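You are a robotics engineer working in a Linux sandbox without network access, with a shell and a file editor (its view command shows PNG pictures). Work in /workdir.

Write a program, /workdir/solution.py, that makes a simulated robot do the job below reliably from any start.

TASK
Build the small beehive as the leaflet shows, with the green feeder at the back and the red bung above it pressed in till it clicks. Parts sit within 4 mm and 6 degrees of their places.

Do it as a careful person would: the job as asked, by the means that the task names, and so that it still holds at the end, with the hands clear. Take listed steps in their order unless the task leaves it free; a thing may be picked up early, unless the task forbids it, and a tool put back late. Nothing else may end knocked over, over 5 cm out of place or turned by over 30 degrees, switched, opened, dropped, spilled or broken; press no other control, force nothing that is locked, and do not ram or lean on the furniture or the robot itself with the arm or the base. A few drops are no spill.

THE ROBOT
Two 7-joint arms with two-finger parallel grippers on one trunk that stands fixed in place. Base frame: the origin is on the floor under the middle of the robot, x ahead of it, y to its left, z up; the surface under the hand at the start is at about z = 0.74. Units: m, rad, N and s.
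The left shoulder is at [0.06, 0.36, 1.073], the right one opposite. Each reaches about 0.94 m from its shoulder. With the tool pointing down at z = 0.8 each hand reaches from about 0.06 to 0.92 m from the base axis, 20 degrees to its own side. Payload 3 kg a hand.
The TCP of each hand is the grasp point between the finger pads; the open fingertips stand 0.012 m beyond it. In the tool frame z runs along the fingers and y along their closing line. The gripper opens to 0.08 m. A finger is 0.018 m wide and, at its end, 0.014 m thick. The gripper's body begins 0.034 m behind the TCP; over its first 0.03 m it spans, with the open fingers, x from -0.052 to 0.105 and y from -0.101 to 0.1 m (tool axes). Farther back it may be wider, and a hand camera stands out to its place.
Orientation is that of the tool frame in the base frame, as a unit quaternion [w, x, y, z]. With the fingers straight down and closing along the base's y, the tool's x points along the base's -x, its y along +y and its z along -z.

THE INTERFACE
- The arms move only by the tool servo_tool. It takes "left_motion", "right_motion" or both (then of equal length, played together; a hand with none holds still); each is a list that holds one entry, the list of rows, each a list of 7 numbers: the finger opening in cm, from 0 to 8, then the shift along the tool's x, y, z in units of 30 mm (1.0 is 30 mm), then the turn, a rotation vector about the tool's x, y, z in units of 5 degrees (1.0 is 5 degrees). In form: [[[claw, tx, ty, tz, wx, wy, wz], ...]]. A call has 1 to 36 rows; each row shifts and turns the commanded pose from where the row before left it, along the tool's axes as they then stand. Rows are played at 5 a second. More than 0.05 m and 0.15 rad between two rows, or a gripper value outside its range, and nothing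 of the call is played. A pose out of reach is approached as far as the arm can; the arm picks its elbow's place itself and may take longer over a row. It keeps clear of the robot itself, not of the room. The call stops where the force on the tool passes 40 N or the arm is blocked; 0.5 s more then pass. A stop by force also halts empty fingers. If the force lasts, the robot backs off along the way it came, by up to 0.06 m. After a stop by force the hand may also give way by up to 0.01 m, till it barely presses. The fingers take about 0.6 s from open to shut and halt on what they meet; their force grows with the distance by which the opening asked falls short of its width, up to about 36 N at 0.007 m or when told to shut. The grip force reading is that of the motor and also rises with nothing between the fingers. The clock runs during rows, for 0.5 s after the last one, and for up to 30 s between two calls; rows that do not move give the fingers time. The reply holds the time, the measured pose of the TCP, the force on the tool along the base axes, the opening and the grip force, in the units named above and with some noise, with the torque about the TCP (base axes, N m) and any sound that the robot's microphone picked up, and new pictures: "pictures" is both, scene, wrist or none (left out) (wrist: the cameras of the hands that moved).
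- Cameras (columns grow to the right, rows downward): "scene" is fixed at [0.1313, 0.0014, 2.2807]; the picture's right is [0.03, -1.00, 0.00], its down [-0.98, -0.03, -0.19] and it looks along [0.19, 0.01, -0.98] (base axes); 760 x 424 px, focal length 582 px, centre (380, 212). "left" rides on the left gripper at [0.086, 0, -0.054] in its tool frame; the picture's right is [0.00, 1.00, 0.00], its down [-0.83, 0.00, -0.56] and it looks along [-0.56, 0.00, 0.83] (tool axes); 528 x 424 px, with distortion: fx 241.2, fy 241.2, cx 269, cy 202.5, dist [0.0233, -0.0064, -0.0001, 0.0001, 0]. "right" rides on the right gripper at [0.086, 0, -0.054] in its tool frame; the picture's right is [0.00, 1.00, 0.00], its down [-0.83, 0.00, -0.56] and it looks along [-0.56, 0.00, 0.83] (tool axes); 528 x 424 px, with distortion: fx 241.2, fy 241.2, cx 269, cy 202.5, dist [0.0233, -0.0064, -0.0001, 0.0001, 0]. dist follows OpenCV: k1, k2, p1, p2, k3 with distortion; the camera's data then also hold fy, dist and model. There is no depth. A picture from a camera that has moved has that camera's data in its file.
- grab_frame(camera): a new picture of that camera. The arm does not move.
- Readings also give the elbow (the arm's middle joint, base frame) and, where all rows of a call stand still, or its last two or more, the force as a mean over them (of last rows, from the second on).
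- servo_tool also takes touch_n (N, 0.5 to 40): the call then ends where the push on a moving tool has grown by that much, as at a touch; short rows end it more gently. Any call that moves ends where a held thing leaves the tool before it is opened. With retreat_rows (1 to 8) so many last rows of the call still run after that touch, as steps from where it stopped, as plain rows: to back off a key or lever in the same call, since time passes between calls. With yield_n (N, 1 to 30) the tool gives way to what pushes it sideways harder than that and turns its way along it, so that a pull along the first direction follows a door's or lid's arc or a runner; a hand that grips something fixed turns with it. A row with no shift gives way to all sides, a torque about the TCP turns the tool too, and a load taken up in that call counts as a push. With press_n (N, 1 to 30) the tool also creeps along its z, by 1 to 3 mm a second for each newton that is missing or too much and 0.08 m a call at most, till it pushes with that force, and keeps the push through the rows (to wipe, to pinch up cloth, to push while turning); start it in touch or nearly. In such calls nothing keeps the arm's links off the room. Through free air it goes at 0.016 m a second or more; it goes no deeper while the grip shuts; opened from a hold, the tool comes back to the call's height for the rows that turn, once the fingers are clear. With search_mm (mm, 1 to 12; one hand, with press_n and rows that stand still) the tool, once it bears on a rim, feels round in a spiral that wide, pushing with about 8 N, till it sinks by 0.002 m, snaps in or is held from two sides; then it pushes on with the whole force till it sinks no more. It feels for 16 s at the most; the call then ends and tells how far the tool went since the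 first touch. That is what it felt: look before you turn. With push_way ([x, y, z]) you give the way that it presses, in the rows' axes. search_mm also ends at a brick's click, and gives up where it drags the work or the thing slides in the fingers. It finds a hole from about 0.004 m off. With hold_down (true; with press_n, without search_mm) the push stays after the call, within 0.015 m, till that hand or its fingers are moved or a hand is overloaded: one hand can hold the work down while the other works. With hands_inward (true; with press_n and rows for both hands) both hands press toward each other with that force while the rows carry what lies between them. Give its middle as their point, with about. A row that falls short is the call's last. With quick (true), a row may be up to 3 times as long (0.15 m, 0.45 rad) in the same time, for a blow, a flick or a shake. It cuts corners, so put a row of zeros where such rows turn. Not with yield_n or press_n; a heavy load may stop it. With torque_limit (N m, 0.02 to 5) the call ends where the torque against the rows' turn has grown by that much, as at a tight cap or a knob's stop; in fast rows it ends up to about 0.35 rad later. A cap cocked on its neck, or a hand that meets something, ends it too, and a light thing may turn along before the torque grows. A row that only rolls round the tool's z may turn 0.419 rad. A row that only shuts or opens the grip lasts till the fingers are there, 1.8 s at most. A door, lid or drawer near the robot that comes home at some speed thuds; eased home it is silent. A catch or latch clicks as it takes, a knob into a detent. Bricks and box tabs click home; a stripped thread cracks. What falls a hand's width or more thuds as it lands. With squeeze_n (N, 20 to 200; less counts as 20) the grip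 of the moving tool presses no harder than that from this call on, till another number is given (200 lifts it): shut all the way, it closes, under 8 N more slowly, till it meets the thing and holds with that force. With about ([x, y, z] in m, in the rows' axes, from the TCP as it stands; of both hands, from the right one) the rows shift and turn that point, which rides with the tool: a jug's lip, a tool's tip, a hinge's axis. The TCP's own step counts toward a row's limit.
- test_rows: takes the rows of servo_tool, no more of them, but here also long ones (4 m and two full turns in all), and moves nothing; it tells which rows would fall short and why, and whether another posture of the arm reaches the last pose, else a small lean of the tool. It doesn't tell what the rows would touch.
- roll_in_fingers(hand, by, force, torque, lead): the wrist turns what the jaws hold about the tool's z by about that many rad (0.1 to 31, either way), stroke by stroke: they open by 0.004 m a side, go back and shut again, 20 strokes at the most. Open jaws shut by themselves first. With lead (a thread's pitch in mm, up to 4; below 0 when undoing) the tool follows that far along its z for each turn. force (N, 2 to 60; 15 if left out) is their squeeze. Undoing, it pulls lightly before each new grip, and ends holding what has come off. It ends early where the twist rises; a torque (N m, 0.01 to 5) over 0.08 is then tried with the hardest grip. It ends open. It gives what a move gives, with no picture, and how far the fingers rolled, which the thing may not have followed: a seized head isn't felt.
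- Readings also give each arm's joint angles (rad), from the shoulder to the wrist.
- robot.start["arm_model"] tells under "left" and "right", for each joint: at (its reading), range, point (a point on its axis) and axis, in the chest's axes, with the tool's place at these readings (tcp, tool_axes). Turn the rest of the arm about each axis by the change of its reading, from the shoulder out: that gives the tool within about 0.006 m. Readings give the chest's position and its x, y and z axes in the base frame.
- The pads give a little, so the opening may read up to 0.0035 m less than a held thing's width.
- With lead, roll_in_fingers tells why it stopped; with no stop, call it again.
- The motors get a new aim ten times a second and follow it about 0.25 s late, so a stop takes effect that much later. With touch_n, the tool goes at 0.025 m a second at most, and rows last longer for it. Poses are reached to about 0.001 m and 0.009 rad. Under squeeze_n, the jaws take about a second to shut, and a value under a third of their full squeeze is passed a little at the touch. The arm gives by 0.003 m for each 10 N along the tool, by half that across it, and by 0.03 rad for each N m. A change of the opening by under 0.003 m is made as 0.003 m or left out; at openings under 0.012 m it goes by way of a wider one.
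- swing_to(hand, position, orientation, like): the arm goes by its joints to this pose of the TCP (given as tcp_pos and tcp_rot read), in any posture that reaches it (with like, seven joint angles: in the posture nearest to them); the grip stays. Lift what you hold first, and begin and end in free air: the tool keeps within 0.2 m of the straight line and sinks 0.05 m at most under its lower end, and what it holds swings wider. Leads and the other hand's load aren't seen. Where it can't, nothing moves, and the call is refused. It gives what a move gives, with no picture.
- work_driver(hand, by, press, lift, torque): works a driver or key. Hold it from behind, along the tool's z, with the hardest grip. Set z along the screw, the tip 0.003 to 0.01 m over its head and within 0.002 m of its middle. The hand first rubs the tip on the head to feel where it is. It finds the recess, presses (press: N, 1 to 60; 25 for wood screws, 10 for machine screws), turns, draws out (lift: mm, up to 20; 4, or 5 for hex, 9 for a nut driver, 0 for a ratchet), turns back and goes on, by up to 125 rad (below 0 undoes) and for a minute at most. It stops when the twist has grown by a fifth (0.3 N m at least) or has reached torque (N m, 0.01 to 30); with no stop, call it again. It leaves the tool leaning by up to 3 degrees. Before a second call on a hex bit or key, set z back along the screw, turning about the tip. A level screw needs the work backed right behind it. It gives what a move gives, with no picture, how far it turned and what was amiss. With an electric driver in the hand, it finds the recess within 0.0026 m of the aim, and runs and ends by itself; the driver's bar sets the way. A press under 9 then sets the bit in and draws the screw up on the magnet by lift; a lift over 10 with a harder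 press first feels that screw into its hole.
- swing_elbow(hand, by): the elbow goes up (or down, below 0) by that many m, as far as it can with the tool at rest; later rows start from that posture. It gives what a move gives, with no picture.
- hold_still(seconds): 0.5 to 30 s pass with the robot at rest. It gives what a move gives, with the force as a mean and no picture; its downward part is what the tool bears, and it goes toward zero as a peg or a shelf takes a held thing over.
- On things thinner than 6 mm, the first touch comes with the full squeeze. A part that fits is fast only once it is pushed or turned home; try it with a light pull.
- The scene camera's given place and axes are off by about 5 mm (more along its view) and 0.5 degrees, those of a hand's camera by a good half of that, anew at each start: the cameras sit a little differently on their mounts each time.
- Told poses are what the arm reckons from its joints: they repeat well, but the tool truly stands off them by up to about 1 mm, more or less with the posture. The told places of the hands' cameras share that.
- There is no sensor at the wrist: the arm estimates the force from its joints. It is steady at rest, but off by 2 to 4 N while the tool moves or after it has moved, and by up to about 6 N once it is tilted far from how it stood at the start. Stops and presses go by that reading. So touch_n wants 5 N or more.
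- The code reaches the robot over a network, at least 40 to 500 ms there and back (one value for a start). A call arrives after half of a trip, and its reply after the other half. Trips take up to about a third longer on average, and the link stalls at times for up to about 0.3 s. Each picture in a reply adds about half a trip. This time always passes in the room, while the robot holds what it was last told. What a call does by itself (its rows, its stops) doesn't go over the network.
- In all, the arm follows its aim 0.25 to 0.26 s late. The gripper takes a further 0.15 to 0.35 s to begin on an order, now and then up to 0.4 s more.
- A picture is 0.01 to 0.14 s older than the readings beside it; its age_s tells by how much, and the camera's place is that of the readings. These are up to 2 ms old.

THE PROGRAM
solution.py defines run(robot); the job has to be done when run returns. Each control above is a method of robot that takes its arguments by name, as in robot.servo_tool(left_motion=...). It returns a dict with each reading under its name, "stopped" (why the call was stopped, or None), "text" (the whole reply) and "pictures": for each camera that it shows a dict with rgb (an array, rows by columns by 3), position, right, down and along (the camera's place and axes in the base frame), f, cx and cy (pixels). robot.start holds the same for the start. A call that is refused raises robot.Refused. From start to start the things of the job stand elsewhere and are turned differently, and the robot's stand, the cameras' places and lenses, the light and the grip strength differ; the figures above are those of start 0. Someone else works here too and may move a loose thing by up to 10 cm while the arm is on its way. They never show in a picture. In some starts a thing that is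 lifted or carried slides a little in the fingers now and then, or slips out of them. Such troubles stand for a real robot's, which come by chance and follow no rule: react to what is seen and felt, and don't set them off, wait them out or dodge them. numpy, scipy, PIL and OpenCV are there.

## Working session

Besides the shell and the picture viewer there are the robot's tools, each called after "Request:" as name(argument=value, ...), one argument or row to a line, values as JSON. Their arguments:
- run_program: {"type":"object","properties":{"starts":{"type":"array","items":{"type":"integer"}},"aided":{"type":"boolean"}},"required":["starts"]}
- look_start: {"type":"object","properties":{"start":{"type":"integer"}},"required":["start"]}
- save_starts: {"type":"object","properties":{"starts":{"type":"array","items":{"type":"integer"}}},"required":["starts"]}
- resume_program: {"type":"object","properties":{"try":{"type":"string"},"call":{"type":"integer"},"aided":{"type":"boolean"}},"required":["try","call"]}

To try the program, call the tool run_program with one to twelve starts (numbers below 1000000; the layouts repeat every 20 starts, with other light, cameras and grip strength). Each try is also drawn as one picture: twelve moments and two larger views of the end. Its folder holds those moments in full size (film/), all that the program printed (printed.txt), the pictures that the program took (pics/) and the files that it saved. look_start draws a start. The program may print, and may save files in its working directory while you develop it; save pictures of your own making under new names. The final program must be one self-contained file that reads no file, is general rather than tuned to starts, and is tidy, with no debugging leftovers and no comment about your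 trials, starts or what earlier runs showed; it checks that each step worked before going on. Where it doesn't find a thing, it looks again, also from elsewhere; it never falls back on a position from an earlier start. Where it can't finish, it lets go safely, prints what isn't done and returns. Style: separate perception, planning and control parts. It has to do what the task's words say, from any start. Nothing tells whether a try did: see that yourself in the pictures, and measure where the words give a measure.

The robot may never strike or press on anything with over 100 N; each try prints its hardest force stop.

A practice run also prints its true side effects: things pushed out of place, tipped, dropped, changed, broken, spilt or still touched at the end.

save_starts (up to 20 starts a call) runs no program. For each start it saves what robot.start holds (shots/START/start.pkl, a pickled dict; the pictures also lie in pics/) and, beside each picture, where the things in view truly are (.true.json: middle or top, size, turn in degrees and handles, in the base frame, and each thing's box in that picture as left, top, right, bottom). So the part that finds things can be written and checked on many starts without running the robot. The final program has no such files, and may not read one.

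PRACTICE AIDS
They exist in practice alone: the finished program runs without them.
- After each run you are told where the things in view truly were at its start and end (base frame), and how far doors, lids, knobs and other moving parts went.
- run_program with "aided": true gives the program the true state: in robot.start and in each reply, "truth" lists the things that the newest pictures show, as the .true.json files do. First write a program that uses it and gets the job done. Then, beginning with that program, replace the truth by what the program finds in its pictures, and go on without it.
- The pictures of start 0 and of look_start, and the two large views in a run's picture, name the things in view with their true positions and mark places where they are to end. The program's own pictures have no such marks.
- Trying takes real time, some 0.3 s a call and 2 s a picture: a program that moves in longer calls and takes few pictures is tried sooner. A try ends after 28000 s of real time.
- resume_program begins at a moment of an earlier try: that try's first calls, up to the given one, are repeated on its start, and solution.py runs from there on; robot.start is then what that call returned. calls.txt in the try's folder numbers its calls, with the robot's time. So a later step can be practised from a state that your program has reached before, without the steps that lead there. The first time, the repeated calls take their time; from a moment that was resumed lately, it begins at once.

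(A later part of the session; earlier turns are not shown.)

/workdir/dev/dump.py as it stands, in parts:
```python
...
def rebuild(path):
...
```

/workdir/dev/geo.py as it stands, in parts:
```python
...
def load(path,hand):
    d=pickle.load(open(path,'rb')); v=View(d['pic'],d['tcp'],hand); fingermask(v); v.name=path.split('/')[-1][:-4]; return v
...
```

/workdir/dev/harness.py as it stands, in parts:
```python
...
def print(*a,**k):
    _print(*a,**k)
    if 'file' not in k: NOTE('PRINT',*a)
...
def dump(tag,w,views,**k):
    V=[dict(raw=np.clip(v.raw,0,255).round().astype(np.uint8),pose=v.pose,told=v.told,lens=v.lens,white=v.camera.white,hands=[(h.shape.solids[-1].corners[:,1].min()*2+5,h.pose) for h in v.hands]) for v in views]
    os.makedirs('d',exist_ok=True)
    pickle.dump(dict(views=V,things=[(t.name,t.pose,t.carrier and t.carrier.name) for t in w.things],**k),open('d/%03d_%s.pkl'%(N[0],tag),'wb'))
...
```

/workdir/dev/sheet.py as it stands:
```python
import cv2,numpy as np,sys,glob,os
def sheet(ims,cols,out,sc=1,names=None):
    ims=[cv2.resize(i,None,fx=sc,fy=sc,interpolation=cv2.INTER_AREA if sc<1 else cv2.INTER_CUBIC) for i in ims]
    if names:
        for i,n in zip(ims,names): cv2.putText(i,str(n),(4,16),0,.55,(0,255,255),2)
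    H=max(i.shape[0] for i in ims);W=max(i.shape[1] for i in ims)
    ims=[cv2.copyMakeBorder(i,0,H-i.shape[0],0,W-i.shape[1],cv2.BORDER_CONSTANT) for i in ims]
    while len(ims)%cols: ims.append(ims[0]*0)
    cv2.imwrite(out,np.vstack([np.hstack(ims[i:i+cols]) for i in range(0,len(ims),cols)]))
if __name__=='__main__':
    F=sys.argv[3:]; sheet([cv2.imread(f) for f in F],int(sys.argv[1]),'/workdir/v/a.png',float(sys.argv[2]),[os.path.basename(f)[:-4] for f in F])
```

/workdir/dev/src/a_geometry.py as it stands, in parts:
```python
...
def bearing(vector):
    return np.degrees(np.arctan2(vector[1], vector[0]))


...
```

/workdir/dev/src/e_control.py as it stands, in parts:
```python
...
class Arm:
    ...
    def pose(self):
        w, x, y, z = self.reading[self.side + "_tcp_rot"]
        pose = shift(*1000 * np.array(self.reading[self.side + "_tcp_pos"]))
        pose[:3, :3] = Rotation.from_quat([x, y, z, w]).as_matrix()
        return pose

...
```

```bash
cd /workdir; cat dev/src/f_job.py; cat dev/dump.py dev/slips.py dev/truth.py dev/load.py
```

```text
# ==========================================================================================
# The job
# ==========================================================================================

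class Builder:
    """Looks the table over and builds the hive, checking each part before the next."""

    # Targets (x, y toward the arm's own side), distance, heading and pitch of the first looks.
    SURVEY = (((480, 450), 400, 0, -25), ((560, 380), 400, 70, -25), ((780, 280), 420, 0, -5),
              ((500, 200), 380, -90, -15), ((560, 30), 380, -140, -15), ((420, 150), 340, -45, -30))

    def __init__(self, robot):
        self.robot, self.world = robot, World()
        self.arms = {side: Arm(robot, side) for side in ("left", "right")}
        self.planner = Planner({side: arm.reach for side, arm in self.arms.items()}, self.world)
        self.groups, self.to_do = kit(self.world.table)
        self.floor, self.stand = self.groups[0][0], self.groups[2][0]
        self.stand_shift = np.zeros(3)

    def build(self):
        self.survey()
        while self.to_do:
            self.install(self.to_do[0])
            self.to_do.pop(0)
        self.put_stand_back()

    # ---- Getting about and looking ----

    def other(self, arm):
        return next(other for other in self.arms.values() if other is not arm)

    def go(self, arm, goal):
        """Takes the hand up, across above everything, and down to the goal."""
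        other = self.other(arm)
        if min(distance_to_segment(other.middle, arm.middle, goal[:3, 3]),
               distance_to_segment(goal[:3, 3], other.reach.shoulder, other.middle)) < 195:
            if not other.held:
                self.park(other)
        self.travel(arm, goal)

    def travel(self, arm, goal):
        tops = [thing.heights.max() for thing in self.world.things if thing is not arm.held]
        safe = max(tops, default=self.world.table + 270) + 20

        def above(pose):
            lowest = lowest_point(pose, arm.opening) - 10
            if arm.held:
                lowest = min(lowest, apply(pose @ arm.grasp, arm.held.shape.corners)[:, 2].min())
            return raised(pose, max(0.0, safe - lowest))

        stop = (above(arm.aim)[2, 3] > arm.aim[2, 3] + 5 and arm.move(above(arm.aim), stride=10)
                or arm.move(above(goal))
                or above(goal)[2, 3] > goal[2, 3] and arm.feel(goal))
        if stop:
            raise Trouble(f"the {arm.side} hand met something on its way")

    def parking(self, arm):
        return tool_pose((350, 580 * arm.reach.sign, self.world.table + 340), 0)

    def snap(self, arm):
        picture = self.robot.grab_frame(camera=arm.side)["pictures"][arm.side]
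        return View(picture, arm.camera, [each.hand for each in self.arms.values()])

    def views_of_hive(self, arm):
        """The working arm's own picture, and one that the other arm takes from the side."""
        helper = self.other(arm)
        target = apply(self.floor.pose, np.array([0, 0, 120]))
        pose = self.planner.viewpoint(helper.side, target, 400, 12, -70 * helper.reach.sign)
        if norm(pose[:3, 3] - helper.pose[:3, 3]) > 25:
            self.travel(helper, pose)
        return [self.snap(arm), self.snap(helper)]

    def park(self, arm):
        if norm(arm.pose[:3, 3] - self.parking(arm)[:3, 3]) > 20:
            self.travel(arm, self.parking(arm))
        if arm.wound_up and not arm.held:
            arm.unwind()

    def survey(self):
        views = []
        for round_ in range(3):
            for arm in self.arms.values():
                self.park(arm)
            for arm in self.arms.values():
                sign, own = arm.reach.sign, []
                for (x, y), distance, heading, pitch in self.SURVEY:
                    target = (x, sign * y, self.world.table + 30)
                    self.travel(arm, viewpoint(target, distance + 20 * round_,
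                                               sign * (heading - 25 * round_), pitch))
                    own.append(self.snap(arm))
                self.park(arm)
                arm.camera.balance(own)
                views = views[-len(own) * (len(self.arms) - 1):] + own
            unseen = self.world.discover(self.groups, views)
            needed = [thing.name for thing in unseen if isinstance(thing, Part) or thing is self.floor]
            if not needed:
                self.world.things = [thing for thing in self.world.things if thing not in unseen]
                return
        raise Trouble("could not find: " + ", ".join(needed))

    def find(self, thing, free_arms):
        """Looks for a thing that is not where it was thought to be, from ever more places."""
        target = np.r_[thing.middle[:2], self.world.table + 50]
        arm = min(free_arms, key=lambda arm: norm(arm.reach.shoulder - target))
        views = []
        for heading, radius in ((0, 160), (-80, 160), (60, 300), (-150, 600)):
            self.go(arm, self.planner.viewpoint(arm.side, target, 380, -20, heading * arm.reach.sign))
            views.append(self.snap(arm))
            if self.world.locate(thing, views, radius):
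                return
        raise Trouble(f"the {thing.name} is nowhere to be seen")

    # ---- Taking a part ----

    def approach(self, part, choose):
        """Hovers over the part till a close look agrees with the plan that `choose` makes."""
        for _ in range(5):
            grasp = choose()
            arm, planned = self.arms[grasp.side], part.pose
            arm.opening = 80
            if arm.wound_up:
                self.park(arm)
            self.go(arm, raised(part.pose @ grasp.grip, 125))
            if not self.world.locate(part, [self.snap(arm)], 130):
                self.find(part, self.arms.values())
            elif norm(offset(planned, part.pose)) < 5:
                return arm, grasp
        raise Trouble(f"the {part.name} was never twice in the same place")

    def seize(self, arm, part, grasp):
        handling, tool = part.handling, part.pose @ grasp.grip
        part.failed_grips.append((grasp.side, grasp.number))
        arm.grip(handling.opening)
        if arm.feel(raised(tool, 22)) or arm.feel(tool):
            raise Trouble(f"the hand met something on its way down to the {part.name}")
        arm.grip(0)
        if abs(arm.width - handling.width) > 2.5:
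            raise Trouble(f"the fingers closed to {arm.width:.0f} mm at the {part.name}")
        grasped = inv(tool) @ part.pose
        grasped[[0, 2], 3] = (inv(arm.pose) @ part.pose)[[0, 2], 3]
        part.pose = arm.pose @ grasped
        views = [self.snap(arm)]
        NOTE("seized", part.name, arm.width, self.world.support([part], views), self.world.support(self.world.group(part), views))
        part.failed_grips.pop()
        arm.held, arm.grasp = part, grasped

    def let_go(self, arm):
        opening = arm.held.handling.opening
        arm.held = None
        arm.grip(opening)
        arm.move(raised(arm.aim, 40), stride=8)

    def choose_grasp(self, part):
        for _ in range(3):
            if grasp := self.planner.grasp(part):
                return grasp
            self.slide(lambda: self.planner.room_for(part))
        raise Trouble(f"there is no way to take the {part.name}")

    def slide(self, plan):
        """Slides a thing over the table as `plan` says."""
        def choose():
            nonlocal slide
            if not (slide := plan()):
                raise Trouble("there is no room to move things apart")
            return slide.grasp

        slide = None
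        choose()
        part = slide.part
        arm, grasp = self.approach(part, choose)
        start, step = part.pose, offset(slide.way[0], slide.way[-1]) * 8 / 7
        self.seize(arm, part, grasp)
        arm.held = None
        arm.feel(start @ motion(step) @ inv(arm.grasp), force=20)
        self.world.shove(part, arm.pose @ arm.grasp)
        if part is self.stand:
            self.stand_shift += part.pose[:3, 3] - start[:3, 3]
        arm.held = part
        self.let_go(arm)

    def put_stand_back(self):
        if norm(self.stand_shift) > 15:
            self.slide(lambda: next(self.planner.slides(
                self.stand, [shift(*-share * self.stand_shift) @ self.stand.pose
                             for share in (1.0, 0.85, 0.7, 0.5)]), None))

    # ---- Seating a part ----

    def line_up(self, arm, part):
        """Holds the part above its seat and measures both; returns how to seat it."""
        height = part.handling.entry + 16
        for _ in range(5):
            placing = self.planner.placing(arm.side, part, inv(arm.grasp))
            if not placing:
                raise Trouble(f"the {part.name} cannot be seated as it is held")
            goal = raised(part.home @ placing.symmetry, height)
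            if norm(goal[:2, 3] - part.pose[:2, 3]) > 15:
                self.go(arm, goal @ inv(arm.grasp))
            else:
                arm.feel(goal @ inv(arm.grasp))
            views = self.views_of_hive(arm)
            shown, hive_shown = self.world.measure_held(part, arm.pose, views)
            if hive_shown < World.FOUND:
                if not self.world.locate(self.floor, views[1:], 130):
                    self.park(arm)
                    self.find(self.floor, [self.other(arm)])
            elif shown < 0.4:
                raise Trouble(f"the {part.name} is not seen in the fingers")
            else:
                arm.grasp = inv(arm.pose) @ part.pose
                if norm(offset(raised(part.home @ placing.symmetry, height), part.pose)) < 10:
                    return self.planner.placing(arm.side, part, inv(arm.grasp)) or placing
        raise Trouble(f"the {part.name} could not be lined up with its seat")

    def seat(self, arm, part):
        """Lowers the held part into its seat, again and a little aside if it hangs up."""
        for aside in ((0, 0), (0, 0), (0.8, 0), (-0.8, 0), (0, 0.8), (0, -0.8), (1.6, 0), (-1.6, 0)):
            placing = self.line_up(arm, part)
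            tool = part.home @ shift(*aside) @ placing.symmetry @ inv(arm.grasp)
            if not arm.feel(raised(tool, max(part.handling.entry * 0.25, part.handling.entry * (part.handling is not FRAME)) + 4), force=7):
                NOTE("  track", offset(tool, arm.pose))
                arm.feel(raised(tool, placing.short or -1.0), force=7)
            allowed = placing.short + (7.5 if part.handling is BUNG else 4.5)
            NOTE("  lowered", part.name, offset(tool, arm.pose), placing.short)
            if arm.pose[2, 3] - tool[2, 3] < allowed:
                self.world.measure_landed(part, self.views_of_hive(arm), enough=0.5)
                aside, proud = part.miss()
                NOTE("seat", part.name, offset(part.home @ placing.symmetry, part.pose), aside, proud)
                if proud < allowed:
                    if part.handling is not BUNG or self.press(arm):
                        return
            arm.feel(raised(tool, part.handling.entry + 16), force=20)
        raise Trouble(f"the {part.name} would not go into its seat")

    def press(self, arm):
        """Presses down in small steps till the click and a little more, then eases off."""
        arm.heard, rest, steps = "", arm.force[2], 0
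        while steps < 20 and not arm.reading["stopped"] or not steps:
            steps += 1
            if arm.push_down(1.5) - rest > (24 if arm.heard else 34):
                break
        NOTE("press", arm.force, arm.heard, steps)
        while steps and arm.force[2] - rest > 4:
            steps -= 1
            arm.push_down(-2.0)
        arm.aim = arm.pose
        return bool(arm.heard)

    def is_home(self, arm, part):
        """Looks whether the part that was let go sits in its place."""
        arm.opening = 80
        self.go(arm, raised(arm.aim, 80))
        shown = self.world.measure_landed(part, self.views_of_hive(arm))
        aside, proud = part.miss()
        NOTE("home", part.name, offset(part.home, part.pose), aside, proud, shown)
        return shown > 0.4 and aside < 3.5 and proud < 4

    def install(self, part):
        for _ in range(6):
            arm, origin = None, None
            try:
                arm, grasp = self.approach(part, lambda: self.choose_grasp(part))
                origin = part.pose, part.carrier
                self.seize(arm, part, grasp)
                part.carrier = None
                if arm.feel(raised(arm.aim, 25), force=20):
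                    raise Trouble(f"the {part.name} caught on something")
                self.seat(arm, part)
                self.let_go(arm)
                part.pose, part.carrier, origin = part.home, self.floor, None
                if self.is_home(arm, part):
                    part.pose = part.home
                    return
                raise Trouble(f"the {part.name} does not sit in its place")
            except Trouble as trouble:
                print(f"Trouble: {trouble}.")
                if origin:
                    self.recover(arm, part, *origin)
        raise Trouble(f"gave up on the {part.name}")

    def recover(self, arm, part, pose, carrier):
        """Frees the hand and learns where the part is; it was taken from that pose and carrier."""
        if arm.held:
            self.go(arm, raised(pose, part.handling.entry + 16) @ inv(arm.grasp))
            arm.feel(raised(pose, -1) @ inv(arm.grasp), force=7)
        last = part.pose
        arm.held = part
        self.let_go(arm)
        if norm(last[:2, 3] - pose[:2, 3]) < 20:
            part.pose, part.carrier = pose, carrier
        elif norm(last[:2, 3] - part.home[:2, 3]) < 20:
            part.pose, part.carrier = part.home, self.floor
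        else:
            NOTE("DROPPED", last[:3, 3])
            part.pose = shift(*last[:2, 3], self.world.table) @ turn(z=bearing(last[:2, 0]))
        arm.opening = 80
        self.go(arm, raised(arm.aim, 80))
        before = part.pose
        shown = self.world.measure_landed(part, [self.snap(arm)])
        NOTE("landed", part.name, offset(before, part.pose), shown)
        if shown < World.FOUND or not part.carrier:
            part.pose = before

    def withdraw(self):
        for arm in self.arms.values():
            self.park(arm)


def run(robot):
    builder = Builder(robot)
    try:
        builder.build()
    except Trouble as trouble:
        print(f"Stopped: {trouble}. Not done: {', '.join(part.name for part in builder.to_do)}.")
    builder.withdraw()
"""rebuild the world of a perception dump; usage: dump.py out cols scale files..."""
exec(open('/workdir/dev/load.py').read())
def rebuild(path):
    d=pickle.load(open(path,'rb')); w=World()
    groups,todo=kit(740.); allt=[t for g in groups for t in g]
    names=[t[0] for t in d['things']]
    pool=list(allt); w.things=[]
    for n,p,c in d['things']:
        t=next(t for t in pool if t.name==n); pool.remove(t); t.pose=p; w.things.append(t)
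    for t,(n,p,c) in zip(w.things,d['things']): t.carrier=c and next(x for x in w.things if x.name==c)
    V=[]
    for v in d['views']:
        o=View.__new__(View); o.camera=Camera(); o.camera.white=v['white']; o.raw=v['raw'].astype(np.float32); o.pose=v['pose']; o.told=v['told']; o.lens=v['lens']; o.size=o.raw.shape[1::-1]; o._likeness={}
        o.hands=[Thing('hand',hand_shape(round(abs(a)-29*2 if 0 else handw(a))),p) for a,p in v['hands']]
        V.append(o)
    return w,V,w.things[d['i']],d
def handw(a):  # a = 2*min y of last solid + 5
    return a
if __name__=='__main__':
    ims=[]
    for f in sys.argv[2:]:
        w,V,t,d=rebuild(f)
        for v in V:
            im=overlay(v,list({*w.group(t),t,*(w.group(t.receiver) if getattr(t,'receiver',None) and 'loc' not in f else [])}),w.things)
            px,_=v.project(t.middle[None]); c=np.clip(px[0]*2 if v is not V[0] or "held" not in f else np.array([528,300]),(320,260),(1056-320,848-260)).astype(int)
            im=im[c[1]-260:c[1]+260,c[0]-320:c[0]+320].copy(); cv2.putText(im,os.path.basename(f),(5,20),0,.6,(0,255,255),2); ims.append(im)
    n=int(sys.argv[1])
    while len(ims)%n: ims.append(ims[0]*0)
    cv2.imwrite('/workdir/v/a.png',np.vstack([np.hstack(ims[i:i+n]) for i in range(0,len(ims),n)]))
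"""true in-hand position of held parts over time"""
import sys,pickle,numpy as np
from scipy.spatial.transform import Rotation as R
np.set_printoptions(precision=0,suppress=True,linewidth=200)
M={'floor':'hive floor','body':'hive body','feeder':'frame feeder','bung':'feed bung','roof':'hive roof'}
for run in sys.argv[1:]:
    H=pickle.load(open(run+'/hist.pkl','rb')); print(run); cur=None; seq=[]; rd=None
    def flush():
        if seq and (np.ptp([s[1] for s in seq],axis=0).max()>2.5 or max(s[2] for s in seq)>3 or '-v' in sys.argv): print('  ',cur,' '.join('%d:%s t%d'%(n,str(p).replace(' ',''),t) for n,p,t in seq[:9]))
    for n,name,r,held in H:
        if 'left_tcp_pos' in r: rd=r
        if (held[0] if held else None)!=cur: flush(); seq=[]; cur=held[0] if held else None
        if not held: continue
        s,nm=held[0]; p=np.array(rd[s+'_tcp_pos'])*1000; q=rd[s+'_tcp_rot']; Rm=R.from_quat([*q[1:],q[0]]).as_matrix()
        T=[t for t in r.get('truth') or [] if t['name']==M.get(nm,nm)]
        if not T: continue
        t=min(T,key=lambda t:np.linalg.norm(np.array(t['centre'])*1000-p-Rm[:,2]*30)); c=Rm.T@(np.array(t['centre'])*1000-p)
        if np.linalg.norm(c)<110 and (not seq or abs(c-seq[-1][1]).max()>1.6 or abs(t.get('tilt',0)-seq[-1][2])>1): seq.append((n,c,t.get('tilt',0)))
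    flush()
"""summarise true events in aided runs: moves of things not held, and in-hand slides"""
import sys,pickle,numpy as np
from scipy.spatial.transform import Rotation as R
np.set_printoptions(precision=1,suppress=True,linewidth=200)
M={'floor':'hive floor','body':'hive body','feeder':'frame feeder','bung':'feed bung','roof':'hive roof'}
for run in sys.argv[1:]:
    H=pickle.load(open(run+'/hist.pkl','rb')); print(run); last={}; inh={}
    for n,name,r,held in H:
        T=r.get('truth') or []
        hn=[M.get(x,x) for s,x in held]
        for t in T:
            if t['name']=='comb frame' : continue
            c=np.array(t['centre'])*1000; k=t['name']
            if k in last and k not in hn and not last[k][2] and (np.linalg.norm(c-last[k][0])>3): print('  ',n,k,'moved',c-last[k][0],round(t['yaw']-last[k][1],1),'since',last[k][3])
            last[k]=(c,t['yaw'],k in hn,n)
import sys,pickle,glob,time,os
sys.path.insert(0,'/workdir/dev')
_files=sorted(glob.glob('/workdir/dev/src/*.py'))
for _f in _files: exec(compile(open(_f).read(),_f,'exec'))
from sheet import sheet
np.set_printoptions(precision=2,suppress=True,linewidth=170)
def overlay(view,things,scene,sc=2):
    im=np.clip(255*(np.clip(view.raw[...,::-1]/view.camera.white.max()*.8,0,1))**0.8,0,255).astype(np.uint8); im=cv2.resize(im,None,fx=sc,fy=sc,interpolation=cv2.INTER_CUBIC)
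    for t in things:
        l=outline(view,t,scene)
        if not len(l.points): continue
        px,d=view.project(apply(t.pose,l.points)); m=norm(find_edges(l,3)-px,axis=1); ok=m<l.zoom
        for p,o in zip(px,ok): cv2.circle(im,tuple(((p+.5)*sc-.5).round().astype(int)),1+(sc>2),(0,255,0) if o else (255,0,255),-1)
    return im
```

View /workdir/start0/pics/000_scene.png

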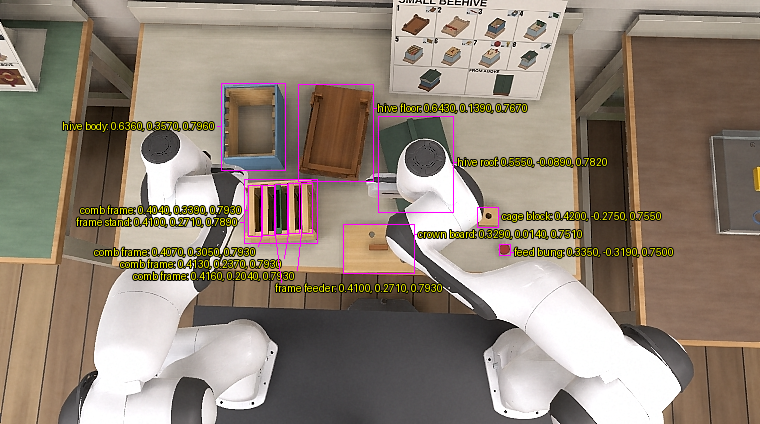

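```bash
cd /workdir; ls runs | tail -20; cut -c1-230 runs/015_start8/log.txt | head -70
```

```text
012_start2
012_start4
012_start5
012_start6
012_start7
013_start0
014_start0
014_start1
014_start2
014_start5
014_start6
014_start7
015_start0
015_start1
015_start2
015_start3
015_start5
015_start6
015_start7
015_start8
 33   62 discover [] 740.03 [array([ 2. ,  4.1,  0.6,  0. , -0.1,  0.2]), array([ 2.4, -0.3,  3.2, -0.2, -0.1, -0. ])] 14s table [ 275. -455.] [960. 755.]
 33   62 plan entrance block ('left', 3.9, array([26. ,  0. , 14.5]), 0) 0.2s
 36   80 locate entrance block True 0.91 [366.3 516.2 748. ] 20.7 0.1s
 43   91 seized entrance block 13.4 0.88 0.88
 50  108 held entrance block [85.9 89.9] inhand [ 1.2  0.6 -0.3 -0.  -0.2  0.1] obs [-0.3  0.5  0.2 -0.1 -0.1 -0. ] 0.4s
 51  110   track [  0.6  -0.4 -31.4  -0.1  -0.1  -0. ]
 52  112   stop left stopped in row 8 (left hand): TOUCH [0.417, 0.1092, 0.7831] [0.6, 1.6, 0.3] []
 52  112   lowered entrance block [ 0.3 -0.1 -0.3 -0.1 -0.1 -0. ] 0
 54  112 seat entrance block [-0.1  0.   0.1 -0.4 -0.4  0.1] 0.23 0.62
 63  127 home entrance block [-1.4  0.2  4.6 -0.4  2.8 -0.2] 0.72 7.81 0.71
 63  127 PRINT Trouble: the entrance block does not sit in its place.
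 63  127 plan entrance block ('left', 3.0, array([ 0. ,  0. , 16.1]), 12) 0.2s
 66  133 locate entrance block True 0.86 [416.8 137.5 780.6] -88.2 5.0s
 73  149 seized entrance block 13.0 0.31 0.62
 78  156 held entrance block [77.1 88.7] inhand [-2.6  0.7 12.  -1.3  7.6 -0.3] obs [-0.2  0.4 -0.  -0.1 -0.1 -0.1] 0.5s
 81  158 held entrance block [84.  86.7] inhand [  2.5  -0.2  -6.8   0.3 -10.8   0.1] obs [-0.4  0.4  0.4 -0.1 -0.1 -0.1] 0.5s
 84  160 held entrance block [82.9 84.8] inhand [ 1.8  0.3  1.8 -0.3  1.7  0. ] obs [-0.3  0.5  0.5 -0.1 -0.1 -0.1] 0.4s
 85  162   track [  8.   -0.3 -30.3   0.1  -0.3  -0. ]
 86  165   stop left stopped in row 8 (left hand): TOUCH [0.4169, 0.1348, 0.796] [0.6, 0.1, -0.4] []
 86  165   lowered entrance block [ 1.3  0.1 -6.2 -0.2 -0.1 -0.2] 0
 90  168 held entrance block [75.8 87.9] inhand [ 5.5 -0.3  5.   0.4  0.6  0.1] obs [-0.3  0.7  0.6 -0.1 -0.1 -0.1] 0.4s
 91  170   track [  7.   -0.4 -30.2   0.3   0.    0.4]
 92  172   stop left stopped in row 7 (left hand): TOUCH [0.4178, 0.129, 0.8006] [0.4, -0.6, 1.1] []
 92  172   lowered entrance block [ 1.9  0.6 -6.8 -0.1 -0.2  0.2] 0
 96  175 held entrance block [80.1 87.5] inhand [ 0.5  0.2 -1.4 -0.4 -5.3  0. ] obs [-0.3  0.5  0.4 -0.1 -0.1 -0.1] 0.3s
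 97  177   track [  9.7  -0.5 -29.1  -0.1  -0.   -0.3]
 98  179   stop left stopped in row 7 (left hand): TOUCH [0.4171, 0.1279, 0.8026] [-0.4, 0.6, -0.7] []
 98  179   lowered entrance block [ 3.7  0.  -9.9 -0.1 -0.4  0.1] 0
102  182 held entrance block [69.9 86.1] inhand [ 3.3  0.1  2.4  0.2 -1.7 -0.3] obs [-0.3  0.7  0.4 -0.1 -0.1 -0.1] 0.4s
103  184   track [ 10.7  -0.7 -28.7  -0.1  -0.3   0. ]
104  186   stop left stopped in row 7 (left hand): TOUCH [0.4174, 0.1252, 0.8014] [0.2, 0.1, 0.5] []
104  186   lowered entrance block [ 2.5  0.4 -7.6 -0.1 -0.2 -0. ] 0
108  190 held entrance block [69.8 82.3] inhand [ 0.1 -0.   3.5 -0.   0.9  0. ] obs [-0.3  0.8  0.4 -0.1 -0.1 -0.1] 0.4s
109  191   track [ 10.4  -0.7 -28.9   0.   -0.2  -0.2]
110  194   stop left stopped in row 8 (left hand): TOUCH [0.4176, 0.1228, 0.8017] [-0.9, 1.4, 1.9] []
110  194   lowered entrance block [ 1.1 -0.3 -5.1  0.1 -0.1 -0.2] 0
114  197 held entrance block [74.1 77.9] inhand [ 1.3  0.1  3.  -0.1  4.7 -0.1] obs [-0.3  0.8  0.5 -0.1 -0.1 -0.1] 0.4s
115  199   track [  7.8  -0.6 -30.   -0.    0.1   0.1]
116  201   stop left stopped in row 8 (left hand): TOUCH [0.4166, 0.1192, 0.8018] [-1.0, 0.5, 0.3] []
116  201   lowered entrance block [-1.5  0.3 -3.3 -0.1  0.2  0. ] 0
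118  201 seat entrance block [ 1.5  0.1 13.7  0.4 -1.8 -1.5] 0.98 15.71
122  205 held entrance block [72.4 81.9] inhand [-1.5  0.1 -3.6 -0.2 -0.5  0. ] obs [-0.3  0.7  0.6 -0.1 -0.1 -0.1] 0.4s
123  207   track [  8.   -0.4 -29.9   0.2  -0.2   0.3]
124  209   stop left stopped in row 8 (left hand): TOUCH [0.4178, 0.1225, 0.8015] [1.2, -0.1, -0.2] []
124  209   lowered entrance block [ 1.7  0.7 -5.4  0.2 -0.2  0.1] 0
128  213 held entrance block [68.9 87.4] inhand [ 2.2  0.   1.2  0.   2.1 -0.2] obs [-0.3  0.8  0.5 -0.1 -0.1 -0.1] 0.4s
129  215   track [  6.2  -0.1 -30.1  -0.3   0.2  -0.1]
130  217   stop left stopped in row 8 (left hand): TOUCH [0.4171, 0.1223, 0.8012] [0.2, 0.4, 0.6] []
130  217   lowered entrance block [ 0.2  0.3 -4.6 -0.2  0.1 -0.2] 0
131  219 PRINT Trouble: the entrance block would not go into its seat.
136  232   stop left stopped in row 10 (left hand): TOUCH [0.4169, 0.1208, 0.8016] [-0.1, -0.1, 0.1] []
142  239 landed entrance block [ 0.1 -1.   4.3  0.5 -4.5  0.5] 0.63
142  239 plan entrance block ('left', 2.1, array([13. ,  0. , 14.5]), 0) 0.1s
144  242 locate entrance block True 0.85 [415.9 137.4 784.7] -88.0 3.6s
151  256 seized entrance block 14.0 0.39 0.81
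156  263 held entrance block [62.3 91.3] inhand [ 7.8  0.8  3.2 -0.7 -3.  -0.3] obs [-0.4  0.4  0.3 -0.1 -0.1 -0.1] 0.4s
157  265   track [  1.8  -0.3 -30.7   0.   -0.   -0.1]
158  267   stop left stopped in row 6 (left hand): TOUCH [0.4174, 0.1155, 0.7982] [0.5, 1.5, -0.6] []
158  267   lowered entrance block [  0.7   0.2 -12.8   0.2  -0.   -0.1] 0
162  270 held entrance block [59.7 85.3] inhand [ 0.9 -0.1 -4.  -0.1 -7.1  0.1] obs [-0.3  0.5  0.3 -0.1 -0.1 -0.1] 0.4s
163  272   track [  5.7  -0.1 -30.2  -0.5   0.2   0.2]
164  274   stop left stopped in row 4 (left hand): TOUCH [0.4175, 0.1148, 0.8027] [-0.1, 0.7, -1.0] []
164  274   lowered entrance block [  3.1   0.2 -21.   -0.6   0.1   0.2] 0
165  275 PRINT Trouble: the entrance block cannot be seated as it is held.
170  288   stop left stopped in row 9 (left hand): TOUCH [0.4157, 0.1169, 0.8] [0.9, 1.0, -0.4] []
176  295 landed entrance block [ 1.4 -4.3  2.9 -3.3 -7.5  7.4] 0.54
176  295 plan entrance block ('left', 2.3, array([ 0. ,  0. , 16.1]), 12) 0.1s
178  297 locate entrance block True 0.77 [411.8 136.9 787.5] -80.1 4.8s
185  313 seized entrance block 13.2 0.09 0.7
190  320 held entrance block [43.4 83.7] inhand [ 2.8  0.6 13.9 -1.2 16.4 -0.5] obs [-0.3  0.4  0.2 -0.1 -0.1 -0.1] 0.5s
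```

```bash
cd /workdir; grep -n "crown board" runs/015_start7/log.txt | head -3; awk '/plan crown board/{f=1} f' runs/015_start7/log.txt | cut -c1-230 | head -50
```

```text
64:239  534 plan crown board ('right', 0.4, array([ 0. ,  0. , 19.5]), 0) 0.0s
65:243  547 locate crown board True 0.9 [ 411.2 -232.3  751. ] 2.5 0.6s
66:250  562 seized crown board 13.4 0.73 0.73
239  534 plan crown board ('right', 0.4, array([ 0. ,  0. , 19.5]), 0) 0.0s
243  547 locate crown board True 0.9 [ 411.2 -232.3  751. ] 2.5 0.6s
250  562 seized crown board 13.4 0.73 0.73
257  578 held crown board [70.6 60.6] inhand [ 0.1  1.  -0.3  0.1  0.2 -0. ] obs [-0.1  1.8  1.6 -0.2 -0.1  0. ] 1.1s
258  582   track [ -0.7  -0.1 -12.4  -0.   -0.3  -0.2]
259  584   stop right stopped in row 3 (right hand): TOUCH [0.5548, -0.0066, 0.9164] [0.4, -0.8, -0.1] []
259  584   lowered crown board [-0.1 -0.6 -7.6 -0.  -0.  -0.2] 0
263  587 held crown board [68.2 62.8] inhand [-0.4  0.2 -0.2  1.1  0.2  0.1] obs [-0.3  1.8  1.4 -0.2 -0.   0.1] 1.1s
264  592   track [  0.4  -0.  -12.1   0.1   0.4  -0.1]
265  593   stop right stopped in row 3 (right hand): TOUCH [0.5542, -0.0057, 0.9162] [0.3, 0.1, -1.0] []
265  593   lowered crown board [ 0.   0.1 -7.5  0.6  0.1 -0.1] 0
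269  597 held crown board [71.4 62.5] inhand [0.4 0.1 0.4 0.3 0.  0.1] obs [-0.3  1.8  1.5 -0.2 -0.1  0.1] 1.3s
270  601   track [  0.    0.5 -11.8   0.   -0.1   0.3]
271  603   stop right stopped in row 3 (right hand): TOUCH [0.5546, -0.0064, 0.917] [0.9, -0.8, -1.1] []
271  603   lowered crown board [-0.3  0.3 -7.7  0.1 -0.1  0.2] 0
275  606 held crown board [71.6 59.7] inhand [-0.2 -0.  -0.5 -0.1  0.2 -0. ] obs [-0.4  1.9  1.6 -0.2 -0.   0. ] 1.5s
276  611   track [ -0.1   1.2 -12.1  -0.2  -0.2   0.2]
277  613   stop right stopped in row 3 (right hand): TOUCH [0.5544, -0.0046, 0.9168] [0.7, 0.4, 0.1] []
277  613   lowered crown board [-0.4  0.8 -7.8  0.2 -0.1  0.3] 0
281  616 held crown board [70.6 59.2] inhand [0.1 0.  0.1 0.  0.2 0. ] obs [-0.4  2.1  1.4 -0.2 -0.   0.1] 1.3s
282  621   track [ -0.8   0.  -11.7   0.1   0.2  -0.2]
283  623   stop right stopped in row 3 (right hand): TOUCH [0.5557, -0.0061, 0.9168] [0.9, -0.4, -0.8] []
283  623   lowered crown board [-0.6 -0.  -7.6  0.4  0.1 -0.2] 0
287  626 held crown board [71.3 59.6] inhand [-0.1 -0.1  0.1  0.  -0.  -0. ] obs [-0.2  2.   1.6 -0.2 -0.   0.1] 1.3s
288  631   track [ -0.5   0.1 -12.2  -0.2  -0.   -0. ]
289  633   stop right stopped in row 3 (right hand): TOUCH [0.5536, -0.0061, 0.9168] [0.6, 0.1, -0.2] []
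289  633   lowered crown board [-0.1 -0.1 -7.5  0.2 -0.  -0. ] 0
293  636 held crown board [70.8 61.2] inhand [-0.   0.2  0.  -0.1  0.2 -0. ] obs [-0.3  1.8  1.4 -0.2 -0.   0.1] 1.4s
294  641   track [ -0.6   0.9 -12.1  -0.    0.1  -0.2]
295  643   stop right stopped in row 3 (right hand): TOUCH [0.5539, -0.0069, 0.9168] [0.2, -0.7, -0.1] []
295  643   lowered crown board [ 0.1  0.5 -7.4 -0.   0.1 -0.2] 0
299  646 held crown board [71.4 63.7] inhand [-0.2  0.  -1.1  0.  -0.1  0. ] obs [-0.1  1.9  1.2 -0.2 -0.   0. ] 1.3s
300  651   track [ -0.5   0.  -12.2  -0.1  -0.2   0.3]
301  652   stop right stopped in row 3 (right hand): TOUCH [0.5547, -0.0038, 0.9165] [0.5, -0.2, -1.0] []
301  652   lowered crown board [-0.8  0.4 -8.1  0.4  0.2  0.1] 0
302  654 PRINT Trouble: the crown board would not go into its seat.
306  670   stop right stopped in row 7 (right hand): TOUCH [0.4127, -0.2321, 0.7593] [0.3, -0.2, -0.1] []
313  684 landed crown board [ 1.2  0.2 -0.3 -0.1 -0.3 -0. ] 0.9
313  684 plan crown board ('right', 0.3, array([ 0. ,  0. , 19.5]), 0) 0.0s
317  693 locate crown board True 0.9 [ 412.9 -231.9  750.7] 2.5 0.5s
324  707 seized crown board 13.4 0.36 0.36
330  720 held crown board [65.3 57.7] inhand [-0.2  1.  -0.6 -0.1  0.3  0.1] obs [-0.6  2.   1.  -0.2 -0.1  0. ] 1.3s
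331  725   track [ -0.2  -0.3 -11.9   0.2   0.2  -0.1]
332  727   stop right stopped in row 4 (right hand): TOUCH [0.5546, -0.0057, 0.9148] [-0.2, -0.4, 0.0] []
332  727   lowered crown board [-0.6 -0.  -5.9  0.8  0.1 -0.1] 0
336  730 held crown board [71.4 60.7] inhand [0.  0.4 0.1 1.4 0.  0.1] obs [-0.1  1.9  1.2 -0.2 -0.   0. ] 1.4s
337  735   track [  0.1   0.  -11.6   0.1   0.   -0.1]
338  737   stop right stopped in row 3 (right hand): TOUCH [0.5542, -0.0056, 0.916] [-1.0, -0.3, -0.8] []
338  737   lowered crown board [ 0.4 -0.2 -7.   0.1  0.  -0.1] 0
342  740 held crown board [70.9 61.3] inhand [ 0.2  0.  -0.3  0.3 -0.1  0. ] obs [-0.1  1.9  1.2 -0.2 -0.   0. ] 1.3s
```

```bash
cd /workdir; ls runs/015_start8/d | head; ls runs/015_start8 ; python dev/dump.py 2 runs/015_start8/d/054_seated.pkl runs/015_start8/d/063_seated.pkl; python - <<'E'
import pickle,numpy as np
H=pickle.load(open('/workdir/runs/015_start8/hist.pkl','rb'))
for n,name,r,held in H[48:67]:
    T={t['name']:t for t in r.get('truth') or []}
    e=T.get('entrance block'); f=T.get('hive floor')
    print(n,name,r.get('left_tcp_pos'),r.get('left_gripper_width'),e and (e['centre'],e['yaw'],e.get('tilt')),f and (f['centre'],f['yaw']))
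E
```

```text
036_loc.pkl
050_held.pkl
054_seated.pkl
063_seated.pkl
066_loc.pkl
078_held.pkl
081_held.pkl
084_held.pkl
090_held.pkl
096_held.pkl
calls.txt
d
film
film.png
hist.pkl
log.txt
pics
printed.txt
solution.py
49 grab_frame None None ([0.416, 0.138, 0.818], 92.0, 0) ([0.492, 0.139, 0.767], -88.0)
50 grab_frame None None ([0.416, 0.138, 0.818], 92.0, 0) ([0.492, 0.139, 0.767], -88.0)
51 servo_tool [0.4166, 0.1093, 0.8142] 0.0133 ([0.415, 0.137, 0.807], 92.0, 0) ([0.492, 0.139, 0.767], -88.0)
52 servo_tool [0.417, 0.1092, 0.7831] 0.0133 ([0.416, 0.136, 0.776], 92.0, 0) ([0.492, 0.139, 0.767], -88.0)
53 grab_frame None None ([0.416, 0.136, 0.776], 92.0, 0) ([0.492, 0.139, 0.767], -88.0)
54 grab_frame None None ([0.416, 0.136, 0.776], 92.0, 0) ([0.492, 0.139, 0.767], -88.0)
55 servo_tool [0.417, 0.1093, 0.7831] 0.0263 ([0.416, 0.136, 0.776], 92.0, 0) ([0.492, 0.139, 0.767], -88.0)
56 servo_tool [0.417, 0.1093, 0.7831] 0.0263 ([0.416, 0.136, 0.776], 92.0, 0) ([0.492, 0.139, 0.767], -88.0)
57 servo_tool [0.4166, 0.1089, 0.8233] 0.0263 ([0.416, 0.136, 0.776], 92.0, 0) ([0.492, 0.139, 0.767], -88.0)
58 servo_tool [0.4165, 0.1089, 0.8232] 0.0263 ([0.416, 0.136, 0.776], 92.0, 0) ([0.492, 0.139, 0.767], -88.0)
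59 servo_tool [0.4164, 0.1087, 0.8961] 0.0798 ([0.416, 0.136, 0.776], 92.0, 0) ([0.492, 0.139, 0.767], -88.0)
60 servo_tool [0.4164, 0.1087, 0.9028] 0.0798 ([0.416, 0.136, 0.776], 92.0, 0) ([0.492, 0.139, 0.767], -88.0)
61 servo_tool [0.4164, 0.1088, 0.9028] 0.0798 ([0.416, 0.136, 0.776], 92.0, 0) ([0.492, 0.139, 0.767], -88.0)
62 grab_frame None None ([0.416, 0.136, 0.776], 92.0, 0) ([0.492, 0.139, 0.767], -88.0)
63 grab_frame None None ([0.416, 0.136, 0.776], 92.0, 0) ([0.492, 0.139, 0.767], -88.0)
64 servo_tool [0.4164, 0.1084, 0.9028] 0.0798 ([0.416, 0.136, 0.776], 92.0, 0) ([0.492, 0.139, 0.767], -88.0)
65 servo_tool [0.4181, 0.1377, 0.9146] 0.0798 ([0.416, 0.136, 0.776], 92.0, 0) ([0.492, 0.139, 0.767], -88.0)
66 grab_frame None None ([0.416, 0.136, 0.776], 92.0, 0) ([0.492, 0.139, 0.767], -88.0)
67 servo_tool [0.418, 0.1375, 0.9145] 0.0255 ([0.416, 0.136, 0.776], 92.0, 0) ([0.492, 0.139, 0.767], -88.0)
```

View /workdir/v/a.png

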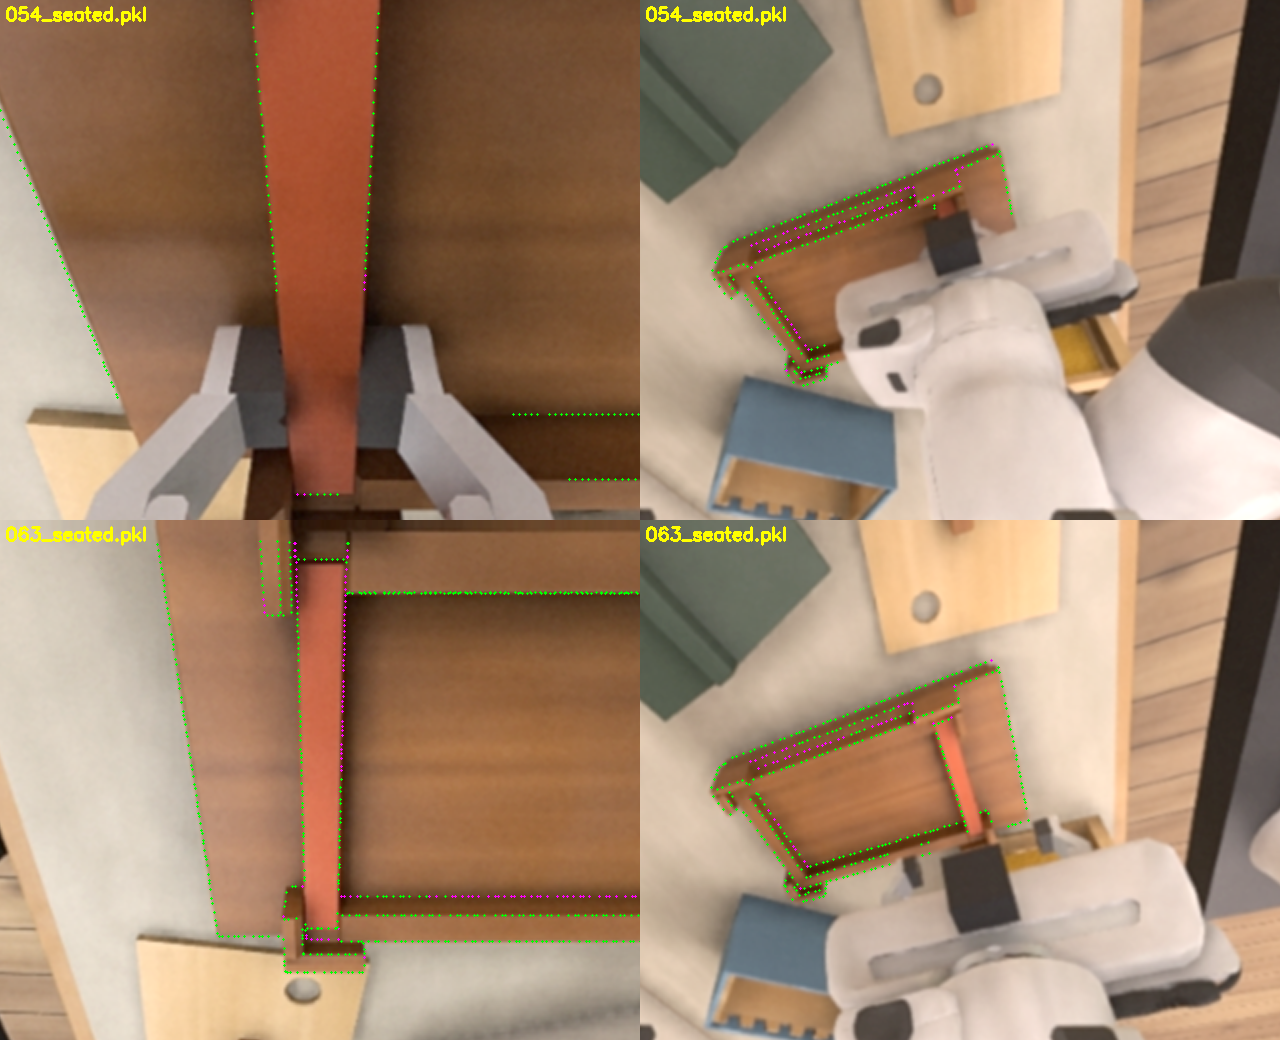

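```bash
cd /workdir; python dev/dump.py 2 runs/015_start7/d/257_held.pkl runs/015_start7/d/23*_seated.pkl; ls runs/015_start7/d/23*; python - <<'E'
import pickle,numpy as np
H=pickle.load(open('/workdir/runs/015_start7/hist.pkl','rb'))
for n,name,r,held in H[252:262]:
    T={t['name']:t for t in r.get('truth') or []}
    e=T.get('crown board'); f=T.get('hive body')
    print(n,name,r.get('right_tcp_pos'),e and (e['centre'],e['yaw'],e.get('tilt')),f and (f['centre'],f['yaw']))
exec(open('/workdir/dev/dump.py').read().split("if __name__")[0])
for f in sorted(glob.glob('/workdir/runs/015_start7/d/2[0-7]*.pkl')):
    w,V,t,d=rebuild(f); b=[x for x in w.things if x.name=='body'][0]; print(f[-14:],t.name,t.middle,b.middle,round(bearing(b.pose[:2,0]),2))
E
```

```text
runs/015_start7/d/231_seated.pkl
runs/015_start7/d/239_seated.pkl
253 servo_tool [0.554, -0.001, 0.9398] ([0.554, -0.001, 0.931], -87.0, 0) ([0.555, -0.001, 0.84], 93.0)
254 servo_tool [0.5541, -0.0017, 0.933] ([0.554, -0.002, 0.925], -87.0, 0) ([0.555, -0.001, 0.84], 93.0)
255 servo_tool [0.5541, -0.0023, 0.933] ([0.554, -0.003, 0.925], -87.0, 0) ([0.555, -0.001, 0.84], 93.0)
256 grab_frame None ([0.554, -0.002, 0.925], -87.0, 0) ([0.555, -0.001, 0.84], 93.0)
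257 grab_frame None ([0.554, -0.002, 0.925], -87.0, 0) ([0.555, -0.001, 0.84], 93.0)
258 servo_tool [0.5554, -0.0061, 0.9212] ([0.555, -0.007, 0.913], -87.0, 0) ([0.555, -0.001, 0.84], 93.0)
259 servo_tool [0.5548, -0.0066, 0.9164] ([0.554, -0.007, 0.908], -87.0, 1) ([0.555, -0.001, 0.84], 93.0)
260 servo_tool [0.5551, -0.0054, 0.9326] ([0.555, -0.006, 0.924], -87.0, 1) ([0.555, -0.001, 0.84], 93.0)
261 servo_tool [0.5551, -0.0054, 0.9325] ([0.555, -0.006, 0.924], -87.0, 1) ([0.555, -0.001, 0.84], 93.0)
262 grab_frame None ([0.555, -0.006, 0.924], -87.0, 1) ([0.555, -0.001, 0.84], 93.0)
203_seated.pkl comb frame [520.71  -2.63 844.71] [554.49  -1.01 840.66] -87.09
210_seated.pkl comb frame [521.15  -1.71 845.05] [554.42  -1.22 840.31] -87.0
/d/212_loc.pkl comb frame [408.26 268.75 792.9 ] [554.42  -1.22 840.31] -87.0
d/227_held.pkl comb frame [486.2   -5.13 956.62] [554.54  -0.98 840.49] -86.98
231_seated.pkl comb frame [483.31  -5.57 861.86] [554.54  -0.98 840.49] -86.98
239_seated.pkl comb frame [483.7   -4.54 844.44] [554.5   -1.08 840.29] -87.01
/d/243_loc.pkl crown board [ 411.19 -232.35  750.97] [554.5   -1.08 840.29] -87.01
d/257_held.pkl crown board [554.39  -0.68 924.48] [554.88  -4.71 840.47] -87.15
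d/263_held.pkl crown board [555.86  -4.32 924.21] [554.99  -4.13 840.63] -87.21
d/269_held.pkl crown board [554.34  -4.31 924.75] [554.67  -4.03 840.77] -87.27
d/275_held.pkl crown board [554.24  -4.5  924.71] [554.72  -4.34 840.92] -87.24
```

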